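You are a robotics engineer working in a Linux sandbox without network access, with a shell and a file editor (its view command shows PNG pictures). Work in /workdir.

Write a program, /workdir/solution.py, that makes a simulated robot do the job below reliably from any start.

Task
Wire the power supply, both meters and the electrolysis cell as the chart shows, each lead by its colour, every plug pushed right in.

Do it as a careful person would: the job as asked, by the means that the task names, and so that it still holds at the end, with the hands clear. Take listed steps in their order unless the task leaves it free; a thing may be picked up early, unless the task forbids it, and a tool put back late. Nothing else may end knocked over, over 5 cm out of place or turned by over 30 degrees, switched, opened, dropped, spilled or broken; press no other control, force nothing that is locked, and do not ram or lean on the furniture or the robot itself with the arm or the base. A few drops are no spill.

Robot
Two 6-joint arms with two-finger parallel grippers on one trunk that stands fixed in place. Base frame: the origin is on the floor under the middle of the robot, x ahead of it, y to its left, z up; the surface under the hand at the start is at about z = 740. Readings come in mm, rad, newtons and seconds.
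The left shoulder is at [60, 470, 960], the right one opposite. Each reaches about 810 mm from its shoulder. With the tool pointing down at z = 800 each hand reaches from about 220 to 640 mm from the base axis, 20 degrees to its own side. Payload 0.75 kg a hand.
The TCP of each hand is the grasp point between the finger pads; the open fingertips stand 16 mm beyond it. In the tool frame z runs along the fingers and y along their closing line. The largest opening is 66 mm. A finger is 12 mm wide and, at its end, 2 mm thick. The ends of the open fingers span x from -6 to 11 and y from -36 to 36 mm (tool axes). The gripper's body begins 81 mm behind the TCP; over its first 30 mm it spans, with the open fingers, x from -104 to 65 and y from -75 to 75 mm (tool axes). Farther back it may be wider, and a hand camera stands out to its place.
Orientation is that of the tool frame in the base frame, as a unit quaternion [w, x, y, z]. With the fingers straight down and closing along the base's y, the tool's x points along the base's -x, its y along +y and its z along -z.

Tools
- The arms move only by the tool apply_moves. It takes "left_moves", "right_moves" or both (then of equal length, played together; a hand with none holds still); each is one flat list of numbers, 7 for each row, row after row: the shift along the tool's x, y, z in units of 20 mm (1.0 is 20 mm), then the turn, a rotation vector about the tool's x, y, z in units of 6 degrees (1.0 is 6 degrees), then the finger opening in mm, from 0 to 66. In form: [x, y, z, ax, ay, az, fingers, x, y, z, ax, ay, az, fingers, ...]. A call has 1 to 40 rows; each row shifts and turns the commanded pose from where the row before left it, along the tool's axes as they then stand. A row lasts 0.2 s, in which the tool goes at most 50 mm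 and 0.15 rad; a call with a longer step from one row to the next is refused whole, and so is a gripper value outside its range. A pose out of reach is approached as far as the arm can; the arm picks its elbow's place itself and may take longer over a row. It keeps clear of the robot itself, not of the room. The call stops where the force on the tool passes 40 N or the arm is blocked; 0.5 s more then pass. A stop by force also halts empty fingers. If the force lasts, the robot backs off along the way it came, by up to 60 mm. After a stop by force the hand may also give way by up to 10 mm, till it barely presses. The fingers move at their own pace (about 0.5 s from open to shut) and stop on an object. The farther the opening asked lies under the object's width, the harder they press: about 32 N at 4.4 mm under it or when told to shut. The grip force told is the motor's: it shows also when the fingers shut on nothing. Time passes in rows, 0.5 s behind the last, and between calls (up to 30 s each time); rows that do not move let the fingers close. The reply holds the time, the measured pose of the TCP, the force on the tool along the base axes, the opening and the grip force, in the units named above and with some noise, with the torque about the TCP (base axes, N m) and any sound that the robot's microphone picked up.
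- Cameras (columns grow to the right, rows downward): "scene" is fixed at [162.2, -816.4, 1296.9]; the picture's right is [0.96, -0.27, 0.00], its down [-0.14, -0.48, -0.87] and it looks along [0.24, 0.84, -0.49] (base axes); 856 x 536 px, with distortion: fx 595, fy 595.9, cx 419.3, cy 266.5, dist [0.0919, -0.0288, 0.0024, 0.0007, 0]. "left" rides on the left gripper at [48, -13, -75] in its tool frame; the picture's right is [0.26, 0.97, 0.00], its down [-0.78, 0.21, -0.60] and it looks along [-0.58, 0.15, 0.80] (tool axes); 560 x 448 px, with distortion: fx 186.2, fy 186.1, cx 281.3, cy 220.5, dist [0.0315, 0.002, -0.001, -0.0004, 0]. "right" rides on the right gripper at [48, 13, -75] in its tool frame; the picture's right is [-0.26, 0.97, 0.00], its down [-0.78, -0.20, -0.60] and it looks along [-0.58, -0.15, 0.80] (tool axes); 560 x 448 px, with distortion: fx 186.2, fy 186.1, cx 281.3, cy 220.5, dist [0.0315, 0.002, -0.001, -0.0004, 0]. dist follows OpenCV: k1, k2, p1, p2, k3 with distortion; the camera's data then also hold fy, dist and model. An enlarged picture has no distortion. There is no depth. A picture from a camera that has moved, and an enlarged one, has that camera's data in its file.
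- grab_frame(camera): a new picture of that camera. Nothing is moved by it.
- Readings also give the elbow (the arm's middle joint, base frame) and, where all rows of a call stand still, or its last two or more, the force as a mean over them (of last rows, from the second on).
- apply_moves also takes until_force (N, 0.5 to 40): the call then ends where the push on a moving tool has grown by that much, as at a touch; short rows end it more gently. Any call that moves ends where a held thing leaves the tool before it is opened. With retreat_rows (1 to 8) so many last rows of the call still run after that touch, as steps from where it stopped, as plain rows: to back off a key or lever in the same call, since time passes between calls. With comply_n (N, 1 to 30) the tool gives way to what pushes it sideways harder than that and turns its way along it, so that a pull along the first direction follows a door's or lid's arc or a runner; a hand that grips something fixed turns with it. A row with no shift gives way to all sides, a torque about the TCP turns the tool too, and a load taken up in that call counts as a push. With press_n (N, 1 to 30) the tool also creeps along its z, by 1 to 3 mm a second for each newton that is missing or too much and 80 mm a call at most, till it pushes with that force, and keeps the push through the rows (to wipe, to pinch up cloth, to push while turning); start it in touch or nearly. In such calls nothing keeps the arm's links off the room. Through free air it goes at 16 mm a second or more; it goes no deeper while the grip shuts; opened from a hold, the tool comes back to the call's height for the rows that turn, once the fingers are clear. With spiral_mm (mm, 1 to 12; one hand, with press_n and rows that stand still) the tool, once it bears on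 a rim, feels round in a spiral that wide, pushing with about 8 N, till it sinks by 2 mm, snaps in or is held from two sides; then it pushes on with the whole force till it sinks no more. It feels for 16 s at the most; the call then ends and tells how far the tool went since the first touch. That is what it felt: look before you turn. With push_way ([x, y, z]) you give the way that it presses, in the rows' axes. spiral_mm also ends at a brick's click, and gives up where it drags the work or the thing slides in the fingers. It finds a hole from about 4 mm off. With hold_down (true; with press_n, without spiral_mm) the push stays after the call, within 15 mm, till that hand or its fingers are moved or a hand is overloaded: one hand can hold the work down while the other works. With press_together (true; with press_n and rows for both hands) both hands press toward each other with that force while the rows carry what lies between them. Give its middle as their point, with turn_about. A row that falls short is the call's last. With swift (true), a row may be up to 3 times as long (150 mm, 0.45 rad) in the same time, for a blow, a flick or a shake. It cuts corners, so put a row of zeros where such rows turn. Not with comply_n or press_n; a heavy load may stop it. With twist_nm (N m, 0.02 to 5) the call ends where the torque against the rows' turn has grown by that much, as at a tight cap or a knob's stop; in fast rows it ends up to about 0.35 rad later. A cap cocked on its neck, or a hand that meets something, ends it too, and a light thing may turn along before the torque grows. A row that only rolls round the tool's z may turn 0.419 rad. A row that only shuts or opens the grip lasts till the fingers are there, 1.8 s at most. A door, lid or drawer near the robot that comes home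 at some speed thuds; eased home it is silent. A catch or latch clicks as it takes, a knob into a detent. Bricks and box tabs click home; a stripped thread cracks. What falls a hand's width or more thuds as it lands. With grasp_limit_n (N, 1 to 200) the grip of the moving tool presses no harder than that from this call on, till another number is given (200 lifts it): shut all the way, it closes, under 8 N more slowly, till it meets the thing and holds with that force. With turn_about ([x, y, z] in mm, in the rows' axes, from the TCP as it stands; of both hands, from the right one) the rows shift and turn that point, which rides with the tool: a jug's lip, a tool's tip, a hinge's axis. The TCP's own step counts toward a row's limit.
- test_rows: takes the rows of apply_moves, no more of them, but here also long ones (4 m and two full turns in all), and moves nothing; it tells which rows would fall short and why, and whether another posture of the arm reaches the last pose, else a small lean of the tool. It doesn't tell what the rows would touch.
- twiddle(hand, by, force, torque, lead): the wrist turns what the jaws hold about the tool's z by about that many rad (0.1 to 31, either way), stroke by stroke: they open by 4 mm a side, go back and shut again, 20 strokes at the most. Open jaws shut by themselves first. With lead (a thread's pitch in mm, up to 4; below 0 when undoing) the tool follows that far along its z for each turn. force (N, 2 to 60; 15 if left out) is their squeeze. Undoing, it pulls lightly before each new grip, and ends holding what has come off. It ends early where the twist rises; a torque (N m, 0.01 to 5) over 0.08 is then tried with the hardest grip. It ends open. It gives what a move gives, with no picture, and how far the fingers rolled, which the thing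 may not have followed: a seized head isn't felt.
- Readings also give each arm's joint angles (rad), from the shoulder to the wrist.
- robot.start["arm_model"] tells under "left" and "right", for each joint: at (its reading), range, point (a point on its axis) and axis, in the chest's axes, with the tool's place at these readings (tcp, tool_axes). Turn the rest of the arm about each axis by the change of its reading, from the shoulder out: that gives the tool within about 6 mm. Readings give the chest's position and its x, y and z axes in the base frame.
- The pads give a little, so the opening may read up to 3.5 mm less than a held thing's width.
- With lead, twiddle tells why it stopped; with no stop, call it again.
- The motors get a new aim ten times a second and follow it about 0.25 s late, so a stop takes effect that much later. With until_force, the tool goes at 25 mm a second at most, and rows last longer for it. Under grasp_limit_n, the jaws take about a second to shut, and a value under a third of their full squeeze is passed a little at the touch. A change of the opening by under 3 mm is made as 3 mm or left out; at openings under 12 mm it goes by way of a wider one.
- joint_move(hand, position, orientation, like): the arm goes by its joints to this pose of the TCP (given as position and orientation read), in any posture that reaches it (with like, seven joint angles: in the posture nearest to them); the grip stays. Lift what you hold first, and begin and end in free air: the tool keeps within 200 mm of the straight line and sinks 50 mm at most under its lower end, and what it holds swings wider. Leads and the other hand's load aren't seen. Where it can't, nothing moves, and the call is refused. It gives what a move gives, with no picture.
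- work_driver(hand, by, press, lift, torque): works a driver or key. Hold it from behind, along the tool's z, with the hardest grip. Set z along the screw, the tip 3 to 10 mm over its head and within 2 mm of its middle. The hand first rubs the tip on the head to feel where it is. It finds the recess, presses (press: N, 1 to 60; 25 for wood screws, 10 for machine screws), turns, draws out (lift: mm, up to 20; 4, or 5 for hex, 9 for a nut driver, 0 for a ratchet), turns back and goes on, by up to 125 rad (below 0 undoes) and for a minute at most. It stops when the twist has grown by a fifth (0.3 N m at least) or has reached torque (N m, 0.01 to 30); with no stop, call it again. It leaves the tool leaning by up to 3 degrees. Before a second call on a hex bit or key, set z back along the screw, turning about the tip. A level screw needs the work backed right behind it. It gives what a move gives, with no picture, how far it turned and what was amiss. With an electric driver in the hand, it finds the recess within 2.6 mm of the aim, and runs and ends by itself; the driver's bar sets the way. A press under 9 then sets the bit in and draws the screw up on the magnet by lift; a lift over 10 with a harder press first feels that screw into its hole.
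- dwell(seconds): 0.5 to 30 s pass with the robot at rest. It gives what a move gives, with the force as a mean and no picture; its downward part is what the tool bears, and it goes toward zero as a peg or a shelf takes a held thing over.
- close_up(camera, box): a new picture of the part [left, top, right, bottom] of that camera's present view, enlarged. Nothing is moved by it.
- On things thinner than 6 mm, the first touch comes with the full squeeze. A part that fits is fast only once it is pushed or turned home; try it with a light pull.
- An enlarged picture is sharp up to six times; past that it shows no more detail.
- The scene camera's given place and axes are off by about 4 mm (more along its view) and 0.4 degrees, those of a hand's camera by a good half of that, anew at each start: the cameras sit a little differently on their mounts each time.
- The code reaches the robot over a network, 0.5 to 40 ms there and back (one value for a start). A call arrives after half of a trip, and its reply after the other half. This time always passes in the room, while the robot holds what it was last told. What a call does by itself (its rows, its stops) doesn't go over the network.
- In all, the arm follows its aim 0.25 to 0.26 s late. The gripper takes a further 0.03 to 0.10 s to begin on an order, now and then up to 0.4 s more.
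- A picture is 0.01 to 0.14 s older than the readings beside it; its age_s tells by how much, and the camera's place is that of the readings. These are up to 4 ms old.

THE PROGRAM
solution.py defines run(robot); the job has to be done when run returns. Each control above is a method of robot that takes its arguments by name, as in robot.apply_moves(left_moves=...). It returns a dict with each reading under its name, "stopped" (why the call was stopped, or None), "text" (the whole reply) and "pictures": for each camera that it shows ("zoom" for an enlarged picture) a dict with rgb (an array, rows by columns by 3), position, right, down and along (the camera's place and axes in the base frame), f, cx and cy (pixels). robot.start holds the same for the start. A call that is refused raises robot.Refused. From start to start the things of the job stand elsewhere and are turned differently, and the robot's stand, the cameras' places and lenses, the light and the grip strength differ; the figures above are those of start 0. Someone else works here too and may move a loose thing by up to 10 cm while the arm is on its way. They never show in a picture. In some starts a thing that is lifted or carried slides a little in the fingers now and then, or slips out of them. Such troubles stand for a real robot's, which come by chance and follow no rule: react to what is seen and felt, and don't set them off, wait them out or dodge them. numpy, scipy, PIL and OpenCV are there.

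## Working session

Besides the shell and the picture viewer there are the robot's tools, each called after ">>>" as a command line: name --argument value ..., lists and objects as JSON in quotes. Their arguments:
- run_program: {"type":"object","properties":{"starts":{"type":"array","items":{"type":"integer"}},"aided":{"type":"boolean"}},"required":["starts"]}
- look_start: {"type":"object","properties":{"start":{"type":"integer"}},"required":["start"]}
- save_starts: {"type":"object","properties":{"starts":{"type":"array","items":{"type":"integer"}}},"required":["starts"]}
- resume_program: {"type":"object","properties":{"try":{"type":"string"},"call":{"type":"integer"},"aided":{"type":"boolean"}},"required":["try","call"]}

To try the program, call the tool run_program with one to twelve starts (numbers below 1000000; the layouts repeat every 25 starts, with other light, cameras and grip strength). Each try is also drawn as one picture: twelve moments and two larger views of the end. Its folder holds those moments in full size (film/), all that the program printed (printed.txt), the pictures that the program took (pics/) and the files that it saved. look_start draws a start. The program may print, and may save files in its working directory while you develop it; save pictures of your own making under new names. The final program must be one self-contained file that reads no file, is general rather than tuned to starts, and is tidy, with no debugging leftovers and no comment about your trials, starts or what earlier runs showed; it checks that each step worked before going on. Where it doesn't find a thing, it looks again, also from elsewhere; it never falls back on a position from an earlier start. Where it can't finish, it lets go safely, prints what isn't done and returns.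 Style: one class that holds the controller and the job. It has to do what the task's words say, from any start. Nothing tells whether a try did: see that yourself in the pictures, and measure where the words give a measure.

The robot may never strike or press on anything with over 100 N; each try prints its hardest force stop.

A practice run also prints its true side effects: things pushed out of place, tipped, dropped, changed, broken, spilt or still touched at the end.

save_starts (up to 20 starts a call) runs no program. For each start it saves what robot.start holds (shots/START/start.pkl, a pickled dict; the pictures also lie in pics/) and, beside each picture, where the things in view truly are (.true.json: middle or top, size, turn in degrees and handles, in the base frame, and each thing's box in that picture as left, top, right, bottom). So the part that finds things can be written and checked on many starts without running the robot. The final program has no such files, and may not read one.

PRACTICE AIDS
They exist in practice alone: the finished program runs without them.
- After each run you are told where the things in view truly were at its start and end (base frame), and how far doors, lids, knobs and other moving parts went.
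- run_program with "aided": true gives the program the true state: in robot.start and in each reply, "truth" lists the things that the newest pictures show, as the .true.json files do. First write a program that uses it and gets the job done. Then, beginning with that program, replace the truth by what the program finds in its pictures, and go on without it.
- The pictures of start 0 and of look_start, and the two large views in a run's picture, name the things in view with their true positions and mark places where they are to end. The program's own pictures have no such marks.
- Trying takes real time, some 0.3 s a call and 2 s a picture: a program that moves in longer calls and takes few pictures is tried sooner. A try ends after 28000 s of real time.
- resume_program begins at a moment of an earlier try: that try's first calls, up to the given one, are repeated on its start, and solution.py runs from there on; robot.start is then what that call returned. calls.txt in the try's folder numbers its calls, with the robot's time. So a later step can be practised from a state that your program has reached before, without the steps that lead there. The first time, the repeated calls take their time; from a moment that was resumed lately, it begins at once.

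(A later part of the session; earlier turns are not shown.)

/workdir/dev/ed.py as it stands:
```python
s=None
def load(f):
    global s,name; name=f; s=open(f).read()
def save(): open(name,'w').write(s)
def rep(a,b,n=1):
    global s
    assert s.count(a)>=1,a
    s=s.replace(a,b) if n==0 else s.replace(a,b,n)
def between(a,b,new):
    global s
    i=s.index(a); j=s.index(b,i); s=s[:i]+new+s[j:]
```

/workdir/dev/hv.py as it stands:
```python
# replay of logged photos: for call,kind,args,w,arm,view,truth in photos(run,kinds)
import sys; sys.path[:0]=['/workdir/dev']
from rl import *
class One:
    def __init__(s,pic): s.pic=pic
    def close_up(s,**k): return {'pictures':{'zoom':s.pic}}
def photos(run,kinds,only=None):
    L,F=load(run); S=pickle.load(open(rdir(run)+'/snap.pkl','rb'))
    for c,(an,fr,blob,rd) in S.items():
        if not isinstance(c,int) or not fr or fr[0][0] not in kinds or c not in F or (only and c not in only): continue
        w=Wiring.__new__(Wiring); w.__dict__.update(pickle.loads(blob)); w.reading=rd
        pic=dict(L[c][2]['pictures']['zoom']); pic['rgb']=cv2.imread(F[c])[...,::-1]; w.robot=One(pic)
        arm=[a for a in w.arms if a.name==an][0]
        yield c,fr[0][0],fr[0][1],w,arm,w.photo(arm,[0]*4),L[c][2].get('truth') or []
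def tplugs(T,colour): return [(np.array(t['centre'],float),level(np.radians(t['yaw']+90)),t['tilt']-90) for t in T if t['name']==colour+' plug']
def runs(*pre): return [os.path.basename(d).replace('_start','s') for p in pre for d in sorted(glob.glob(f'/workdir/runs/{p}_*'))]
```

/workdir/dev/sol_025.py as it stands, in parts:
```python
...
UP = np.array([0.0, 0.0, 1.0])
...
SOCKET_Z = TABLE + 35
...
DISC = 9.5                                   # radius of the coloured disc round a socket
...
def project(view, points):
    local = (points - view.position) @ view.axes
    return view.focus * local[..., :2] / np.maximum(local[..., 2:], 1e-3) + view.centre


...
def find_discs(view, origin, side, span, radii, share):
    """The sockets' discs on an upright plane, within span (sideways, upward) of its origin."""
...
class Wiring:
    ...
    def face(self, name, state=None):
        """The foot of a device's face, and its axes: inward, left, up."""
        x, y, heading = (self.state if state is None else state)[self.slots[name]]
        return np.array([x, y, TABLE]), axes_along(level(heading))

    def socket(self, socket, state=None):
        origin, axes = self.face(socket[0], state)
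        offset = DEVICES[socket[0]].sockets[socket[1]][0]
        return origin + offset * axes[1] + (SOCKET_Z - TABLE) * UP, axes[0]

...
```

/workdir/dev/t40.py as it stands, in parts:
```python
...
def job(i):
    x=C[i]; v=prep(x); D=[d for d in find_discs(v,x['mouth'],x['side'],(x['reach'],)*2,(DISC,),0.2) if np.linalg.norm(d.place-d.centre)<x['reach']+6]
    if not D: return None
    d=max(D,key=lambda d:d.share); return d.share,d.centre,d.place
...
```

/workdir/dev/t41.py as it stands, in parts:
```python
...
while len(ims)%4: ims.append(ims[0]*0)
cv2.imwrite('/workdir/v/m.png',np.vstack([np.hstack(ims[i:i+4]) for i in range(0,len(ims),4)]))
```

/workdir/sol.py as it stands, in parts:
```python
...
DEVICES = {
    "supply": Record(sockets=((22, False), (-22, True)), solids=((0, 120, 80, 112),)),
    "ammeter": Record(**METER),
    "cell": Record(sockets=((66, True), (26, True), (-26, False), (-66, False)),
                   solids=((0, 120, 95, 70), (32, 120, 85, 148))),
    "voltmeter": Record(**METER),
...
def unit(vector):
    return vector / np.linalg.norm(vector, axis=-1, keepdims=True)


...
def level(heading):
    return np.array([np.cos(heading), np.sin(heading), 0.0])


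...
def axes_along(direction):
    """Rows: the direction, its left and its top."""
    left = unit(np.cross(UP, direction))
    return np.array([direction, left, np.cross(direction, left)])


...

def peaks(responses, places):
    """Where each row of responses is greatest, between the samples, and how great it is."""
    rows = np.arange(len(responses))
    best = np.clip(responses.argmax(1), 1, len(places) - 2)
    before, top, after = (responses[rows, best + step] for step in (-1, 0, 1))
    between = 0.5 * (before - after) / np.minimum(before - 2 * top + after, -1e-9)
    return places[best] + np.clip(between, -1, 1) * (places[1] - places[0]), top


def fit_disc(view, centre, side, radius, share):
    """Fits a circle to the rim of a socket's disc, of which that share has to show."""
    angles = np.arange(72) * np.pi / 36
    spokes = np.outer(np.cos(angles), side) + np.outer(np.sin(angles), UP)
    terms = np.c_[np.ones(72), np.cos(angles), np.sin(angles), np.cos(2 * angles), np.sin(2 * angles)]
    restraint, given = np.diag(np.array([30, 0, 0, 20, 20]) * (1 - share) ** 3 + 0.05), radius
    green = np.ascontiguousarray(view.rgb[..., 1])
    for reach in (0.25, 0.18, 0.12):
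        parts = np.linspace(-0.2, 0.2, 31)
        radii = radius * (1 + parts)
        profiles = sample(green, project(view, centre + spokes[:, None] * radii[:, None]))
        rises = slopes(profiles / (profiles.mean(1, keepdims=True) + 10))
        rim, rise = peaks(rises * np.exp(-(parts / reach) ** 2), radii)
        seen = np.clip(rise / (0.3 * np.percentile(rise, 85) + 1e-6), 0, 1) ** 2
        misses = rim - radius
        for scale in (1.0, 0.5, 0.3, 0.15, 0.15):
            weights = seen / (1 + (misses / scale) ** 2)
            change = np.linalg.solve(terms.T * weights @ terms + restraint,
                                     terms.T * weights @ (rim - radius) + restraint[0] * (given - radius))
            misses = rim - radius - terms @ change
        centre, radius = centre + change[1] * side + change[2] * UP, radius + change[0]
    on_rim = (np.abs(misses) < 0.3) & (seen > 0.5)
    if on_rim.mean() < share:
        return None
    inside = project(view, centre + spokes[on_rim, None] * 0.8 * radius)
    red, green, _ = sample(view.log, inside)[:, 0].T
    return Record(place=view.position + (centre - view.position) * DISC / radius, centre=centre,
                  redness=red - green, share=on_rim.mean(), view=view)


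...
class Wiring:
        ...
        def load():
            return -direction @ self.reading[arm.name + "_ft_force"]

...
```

```bash
cd /workdir/dev && sed -i 's/(DISC,),0.2) if/(DISC,),float(sys.argv[2])) if/' t40.py && python3 t40.py new 0.34 && cat > t43.py <<'E'
# far sightings (survey_from, sight_device) old vs new module
from hv import *
import importlib.util
from multiprocessing import Pool
cv2.setNumThreads(1)
import sol_025 as O, sol as N
def job(run):
    out=[]
    for c,k,a,w,arm,view,T in photos(run,['survey_from','sight_sockets']):
        if k=='survey_from':
            R=[M.find_discs(view,np.array([a['depth'],a['y'],SOCKET_Z]),np.array([0,1.,0]),(380,60),(7.5,8.4,9.5,10.7,12),0.55 if w.plugged else 0.7) for M in(O,N)]
        elif len(a['sockets'])>1 and c%3==0:
            R=[[max(D,key=lambda d:d.share) for so in a['sockets'] for D in [[d for d in M.find_discs(view,w.socket(so)[0],w.face(so[0])[1][1],(16,16),(8.8,DISC,10.2),sh) if np.linalg.norm(d.place-d.centre)<22]] if D] for M,sh in((O,.35),(N,.34))]
        else: continue
        both=[(o,n) for o in R[0] for n in R[1] if np.linalg.norm(o.centre-n.centre)<4]
        out.append((run,c,k,len(R[0]),len(R[1]),len(both),[(np.linalg.norm(n.place-view.position)/np.linalg.norm(o.place-view.position)-1,n.share-o.share) for o,n in both],[round(d.share,2) for d in R[0] if not any(d is o for o,_ in both)],[round(d.share,2) for d in R[1] if not any(d is n for _,n in both)]))
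    return out
if __name__=='__main__':
    A=sum(Pool(2).map(job,runs('025')),[])
    for k in('survey_from','sight_sockets'):
        B=[a for a in A if a[2]==k]; D=np.array(sum([a[6] for a in B],[])); np.set_printoptions(precision=3)
        print(k,np.sum([a[3:6] for a in B],0),np.percentile(D,[2,50,98],axis=0).T); print([(a[0][3:],a[1],a[7],a[8]) for a in B if a[7] or a[8]])
E
time python3 t43.py | sed 's/np.float64//g'
```

```text
576 none 18 <.3 18 median 0.5277777777777778
vs base [ 0.03 -0.   -0.02] [0.41 0.1  0.21] [1.72 0.44 0.8 ]
survey_from [722 961 722] [[-0.012  0.002  0.026]
 [ 0.     0.125  0.278]]
[('s10', 3, [], [(0.72)]), ('s10', 4, [], [(0.75), (0.72)]), ('s10', 5, [], [(0.71), (0.74), (0.75), (0.72)]), ('s10', 7, [], [(0.71)]), ('s10', 16, [], [(1.0), (0.74)]), ('s10', 18, [], [(0.71)]), ('s10', 20, [], [(0.78)]), ('s10', 22, [], [(0.71)]), ('s10', 25, [], [(1.0)]), ('s109', 4, [], [(0.71)]), ('s109', 5, [], [(0.74), (0.79)]), ('s109', 12, [], [(0.81)]), ('s109', 13, [], [(0.81)]), ('s109', 16, [], [(0.71), (0.72)]), ('s109', 17, [], [(1.0), (0.78), (0.78)]), ('s109', 18, [], [(0.76), (0.75), (0.82), (0.83)]), ('s109', 20, [], [(0.71)]), ('s109', 21, [], [(0.76), (0.83)]), ('s109', 22, [], [(0.78)]), ('s109', 332, [], [(0.61)]), ('s109', 333, [], [(0.68)]), ('s109', 334, [], [(0.57), (0.57), (0.6), (0.67)]), ('s109', 893, [], [(0.67), (0.57)]), ('s109', 894, [], [(0.74), (0.67), (0.76), (0.58)]), ('s109', 895, [], [(0.75), (0.62), (0.67), (0.62)]), ('s123', 4, [], [(0.72)]), ('s123', 5, [], [(0.72), (0.79), (0.78)]), ('s123', 8, [], [(0.86)]), ('s123', 11, [], [(0.86)]), ('s123', 12, [], [(0.72)]), ('s123', 13, [], [(0.81), (0.93)]), ('s123', 16, [], [(1.0)]), ('s123', 17, [], [(0.72), (0.72)]), ('s123', 18, [], [(0.83)]), ('s123', 20, [], [(0.78)]),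 ('s123', 21, [], [(0.97), (0.76), (0.71), (0.72)]), ('s123', 22, [], [(0.97), (1.0), (0.71), (0.71)]), ('s123', 24, [], [(0.79)]), ('s123', 25, [], [(0.78), (0.74)]), ('s123', 26, [], [(0.78), (0.71)]), ('s129', 4, [], [(0.83)]), ('s129', 5, [], [(1.0), (0.83), (0.94)]), ('s129', 7, [], [(0.75), (0.72), (0.99)]), ('s129', 8, [], [(0.81)]), ('s129', 9, [], [(0.79)]), ('s129', 11, [], [(0.82)]), ('s129', 12, [], [(0.72), (0.88), (0.78)]), ('s129', 13, [], [(0.75), (0.86), (0.82), (0.79)]), ('s129', 17, [], [(0.74), (0.83)]), ('s129', 18, [], [(0.83)]), ('s129', 21, [], [(0.78)]), ('s129', 22, [], [(0.81)]), ('s129', 667, [], [(0.76), (0.75), (0.6), (0.67), (0.74)]), ('s129', 668, [], [(0.76), (0.62), (0.67), (0.79), (0.65), (0.69)]), ('s129', 669, [], [(0.58), (0.79), (0.57), (0.6), (0.76), (0.68)]), ('s16', 3, [], [(0.82)]), ('s16', 4, [], [(0.79)]), ('s16', 5, [], [(0.76)]), ('s16', 7, [], [(0.86)]), ('s16', 8, [], [(0.82), (0.71)]), ('s16', 9, [], [(0.72), (0.72), (0.71), (0.81)]), ('s16', 11, [], [(0.75), (0.71), (0.71), (0.74)]), ('s16', 12, [], [(0.76), (0.78), (0.72)]), ('s16', 16, [], [(0.82), (0.76)]), ('s16', 17, [], [(0.9), (0.79)]), ('s16', 18, [], [(0.83), (0.76), (0.72)]), ('s16', 20, [], [(0.76), (0.74), (0.71)]), ('s16', 21, [], [(0.89), (0.79), (0.79), (0.74), (0.79)]), ('s16', 22, [], [(0.79), (0.71), (0.71), (0.71), (0.76), (0.75), (0.72), (0.78)]), ('s16', 24, [], [(1.0), (0.79), (0.76), (0.74)]), ('s16', 25, [], [(0.83), (0.81), (0.72), (0.75)]), ('s16', 26, [], [(0.76), (0.74), (0.71), (0.71), (0.71)]), ('s23', 3, [], [(0.82), (0.72)]), ('s23', 4, [], [(0.76), (0.72)]), ('s23', 5, [], [(0.78), (0.82), (0.76)]), ('s23', 7, [], [(1.0), (1.0)]), ('s23', 8, [], [(0.85)]), ('s23', 9, [], [(0.81), (0.82)]), ('s23', 11, [], [(0.92)]), ('s23', 12, [], [(0.72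), (0.72)]), ('s23', 13, [], [(0.71), (0.9), (0.89)]), ('s23', 18, [], [(0.79)]), ('s23', 22, [], [(0.99), (0.71)]), ('s23', 24, [], [(0.72)]), ('s3', 4, [], [(0.71)]), ('s3', 8, [], [(0.83), (0.71)]), ('s3', 9, [], [(0.92), (0.85), (0.74)]), ('s3', 12, [], [(0.9), (0.85), (0.78)]), ('s3', 13, [], [(0.71), (0.88), (0.82), (0.74), (0.78), (0.76), (0.78)]), ('s3', 16, [], [(1.0), (0.71), (0.78)]), ('s3', 17, [], [(0.78)]), ('s3', 18, [], [(0.85), (0.79), (0.81), (0.81), (0.82), (0.75)]), ('s3', 20, [], [(0.81), (0.93)]), ('s3', 25, [], [(0.82)]), ('s7', 3, [], [(0.71)]), ('s7', 4, [], [(0.71), (0.75)]), ('s7', 5, [], [(0.71), (0.75), (0.81)]), ('s7', 7, [], [(0.81), (0.79)]), ('s7', 8, [], [(0.79), (0.81)]), ('s7', 9, [], [(0.76), (0.76)]), ('s7', 11, [], [(0.72)]), ('s7', 12, [], [(0.72)]), ('s7', 13, [], [(0.76)]), ('s7', 18, [], [(0.74), (0.71)]), ('s7', 21, [], [(0.74)]), ('s7', 22, [], [(0.72), (0.75)]), ('s7', 24, [], [(1.0)])]
sight_sockets [158 159 158] [[-0.039 -0.     0.052]
 [-0.135  0.     0.262]]
[('s109', 891, [], [(0.53)])]
real	3m1.924s
user	5m20.505s
sys	0m20.983s
```

```bash
cd /workdir/dev && sed -n '/^def fit_disc/,/^def suits/p' sol_025.py | head -24; python3 - <<'E'
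from ed import *
import ed
load('/workdir/sol.py')
between('def peaks(','def fit_disc','''def peaks(responses, places, favour=1.0):
    """Where each row of responses has its best peak, between the samples, and how high it is."""
    rows = np.arange(len(responses))
    tops = responses * favour * (responses == maximum_filter(responses, (1, 3)))
    best = np.clip(tops.argmax(1), 1, len(places) - 2)
    before, top, after = (responses[rows, best + step] for step in (-1, 0, 1))
    between = 0.5 * (before - after) / np.minimum(before - 2 * top + after, -1e-9)
    return places[best] + np.clip(between, -1, 1) * (places[1] - places[0]), top


''')
rep("peaks(rises * np.exp(-(parts / reach) ** 2), radii)","peaks(rises, radii, np.exp(-(parts / reach) ** 2))")
save()
E
cat > t44.py <<'E'
# cache far views with true socket places (camera-relative not known) 
from hv import *
C=[]
for run in runs('025'):
    for c,k,a,w,arm,view,T in photos(run,['survey_from','sight_sockets']):
        v=Record(**vars(view)); v.rgb=v.rgb.astype(np.float16); v.log=None; v.mount=None
        S=[]
        for n,d in DEVICES.items():
            for t in T:
                if t['name']=={'supply':'power supply','cell':'electrolysis cell'}.get(n,n):
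                    ax=axes_along(level(np.radians(t['yaw']+90))); S+=[np.r_[t['centre'][:2],775.]-60*ax[0]+o*ax[1] for o,_ in d.sockets]
        if k=='survey_from' and (c%3==1 or c>100): C.append(dict(run=run,c=c,k=k,view=v,S=S,args=[(np.array([a['depth'],a['y'],SOCKET_Z]),np.array([0,1.,0]),(380,60),(7.5,8.4,9.5,10.7,12),0.55 if w.plugged else 0.7)]))
        elif k!='survey_from' and len(a['sockets'])>1 and c%2==0: C.append(dict(run=run,c=c,k=k,view=v,S=S,args=[(w.socket(so)[0],w.face(so[0])[1][1],(16,16),(8.8,DISC,10.2),.35) for so in a['sockets']]))
pickle.dump(C,open('far.pkl','wb')); print(len(C))
E
cat > t45.py <<'E'
from hv import *
from multiprocessing import Pool
import importlib
cv2.setNumThreads(1); M=importlib.import_module(sys.argv[1])
C=pickle.load(open('/workdir/dev/far.pkl','rb'))
def job(i):
    x=C[i]; v=Record(**vars(x['view'])); v.rgb=v.rgb.astype(np.float32); v.log=np.log(v.rgb+10); out=[]
    for a in x['args']:
        D=M.find_discs(v,*a)
        if x['k']!='survey_from': D=sorted([d for d in D if np.linalg.norm(d.place-d.centre)<22],key=lambda d:-d.share)[:1]
        for d in D:
            s=min(x['S'],key=lambda s:np.linalg.norm(unit(s-v.position)-unit(d.place-v.position)),default=np.zeros(3))
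            ok=np.linalg.norm(unit(s-v.position)-unit(d.place-v.position))<(0.09 if x['k']=='survey_from' else 0.04) and np.linalg.norm(s-d.place)<50
            out.append((x['k'],ok,d.share,np.linalg.norm(d.place-v.position)/np.linalg.norm(s-v.position)-1,x['run'],x['c']))
    return out
if __name__=='__main__':
    A=sum(Pool(2).map(job,range(len(C))),[]); np.set_printoptions(precision=3)
    for k in('survey_from','sight_sockets'):
        G=[a for a in A if a[0]==k and a[1]]; B=[a for a in A if a[0]==k and not a[1]]
        print(k,'good',len(G),'share',np.percentile([a[2] for a in G],[2,10,50]),'dist',np.percentile([a[3] for a in G],[2,10,50,90,98]),'false',len(B),np.sort([a[2] for a in B])[::-1][:12])
E
python3 t44.py; time python3 t45.py sol_025; python3 t45.py sol; python3 t40.py new 0.34
```

```text
def fit_disc(view, centre, side, radius, share):
    """Fits a circle to the rim of a socket's disc, of which that share has to show."""
    angles = np.arange(72) * np.pi / 36
    spokes = np.outer(np.cos(angles), side) + np.outer(np.sin(angles), UP)
    terms = np.c_[np.ones(72), np.cos(angles), np.sin(angles), np.cos(2 * angles), np.sin(2 * angles)]
    restraint, given = np.diag(np.array([30, 0, 0, 20, 20]) * (1 - share) ** 3 + 0.05), radius
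    green = np.ascontiguousarray(view.rgb[..., 1])
    for reach in (0.25, 0.2, 0.18):
        radii = radius * (1 + np.linspace(-reach, reach, 31))
        rim, rise = peaks(slopes(sample(green, project(
            view, centre + spokes[:, None] * radii[:, None]))), radii)
        seen = np.clip(rise / (0.3 * np.percentile(rise, 85) + 1e-6), 0, 1) ** 2
        misses = rim - radius
        for scale in (1.0, 0.5, 0.3, 0.15, 0.15):
            weights = seen / (1 + (misses / scale) ** 2)
            change = np.linalg.solve(terms.T * weights @ terms + restraint,
                                     terms.T * weights @ (rim - radius) + restraint[0] * (given - radius))
            misses = rim - radius - terms @ change
        centre, radius = centre + change[1] * side + change[2] * UP, radius + change[0]
    on_rim = (np.abs(misses) < 0.3) & (seen > 0.5)
    if on_rim.mean() < share:
        return None
    inside = project(view, centre + spokes[on_rim, None] * 0.8 * radius)
    red, green, _ = sample(view.log, inside)[:, 0].T
200
survey_from good 84 share [0.759 0.778 0.847] dist [-0.024 -0.012  0.022  0.064  0.075] false 175 [1.    0.972 0.958 0.958 0.958 0.944 0.944 0.944 0.944 0.944 0.944 0.944]
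sight_sockets good 231 share [0.5   0.542 0.764] dist [-0.062 -0.038 -0.005  0.026  0.05 ] false 80 [1. 1. 1. 1. 1. 1. 1. 1. 1. 1. 1. 1.]
survey_from good 84 share [0.815 0.833 0.889] dist [-0.025 -0.011  0.021  0.065  0.08 ] false 189 [1.    1.    1.    1.    0.986 0.986 0.986 0.986 0.986 0.972 0.972 0.972]
sight_sockets good 231 share [0.569 0.736 0.764] dist [-0.042 -0.027 -0.002  0.022  0.028] false 80 [1. 1. 1. 1. 1. 1. 1. 1. 1. 1. 1. 1.]
576 none 19 <.3 19 median 0.5277777777777778
vs base [ 0.12 -0.01 -0.06] [0.65 0.18 0.35] [2.44 0.61 1.14]
real	0m39.009s
user	1m8.661s
sys	0m2.637s
```

```bash
cd /workdir/dev && cat > t46.py <<'E'
from hv import *
from multiprocessing import Pool
import sol_025 as O, sol as N
cv2.setNumThreads(1)
C=[x for x in pickle.load(open('/workdir/dev/far.pkl','rb')) if x['k']=='survey_from']
def job(i):
    x=C[i]; v=Record(**vars(x['view'])); v.rgb=v.rgb.astype(np.float32); v.log=np.log(v.rgb+10); out=[]
    A,B=(M.find_discs(v,*x['args'][0]) for M in(O,N))
    for tag,P,Q in(('old',A,B),('new',B,A)):
        for d in P:
            if all(np.linalg.norm(d.centre-e.centre)>4 for e in Q):
                im=np.ascontiguousarray((255*(v.rgb[...,::-1]/255)**.7).astype(np.uint8)); an=np.arange(12)*np.pi/6
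                for u in project(v,d.place+DISC*(np.outer(np.cos(an),[0,1,0])+np.outer(np.sin(an),UP))): cv2.circle(im,tuple(u.astype(int)),1,(255,0,255),-1)
                im=cv2.resize(cv2.getRectSubPix(im,(100,100),tuple(map(float,project(v,d.place)))),(150,150)); cv2.putText(im,f"{tag} {x['run'][3:]}:{x['c']} {d.share:.2f}",(2,12),0,.4,(0,255,255),1); out.append(im)
    return out
if __name__=='__main__':
    ims=sum(Pool(2).map(job,range(len(C))),[])
    while len(ims)%8: ims.append(ims[0]*0)
    cv2.imwrite('/workdir/v/m.png',np.vstack([np.hstack(ims[i:i+8]) for i in range(0,len(ims),8)]))
E
python3 t46.py
```

```text
(no output)
```

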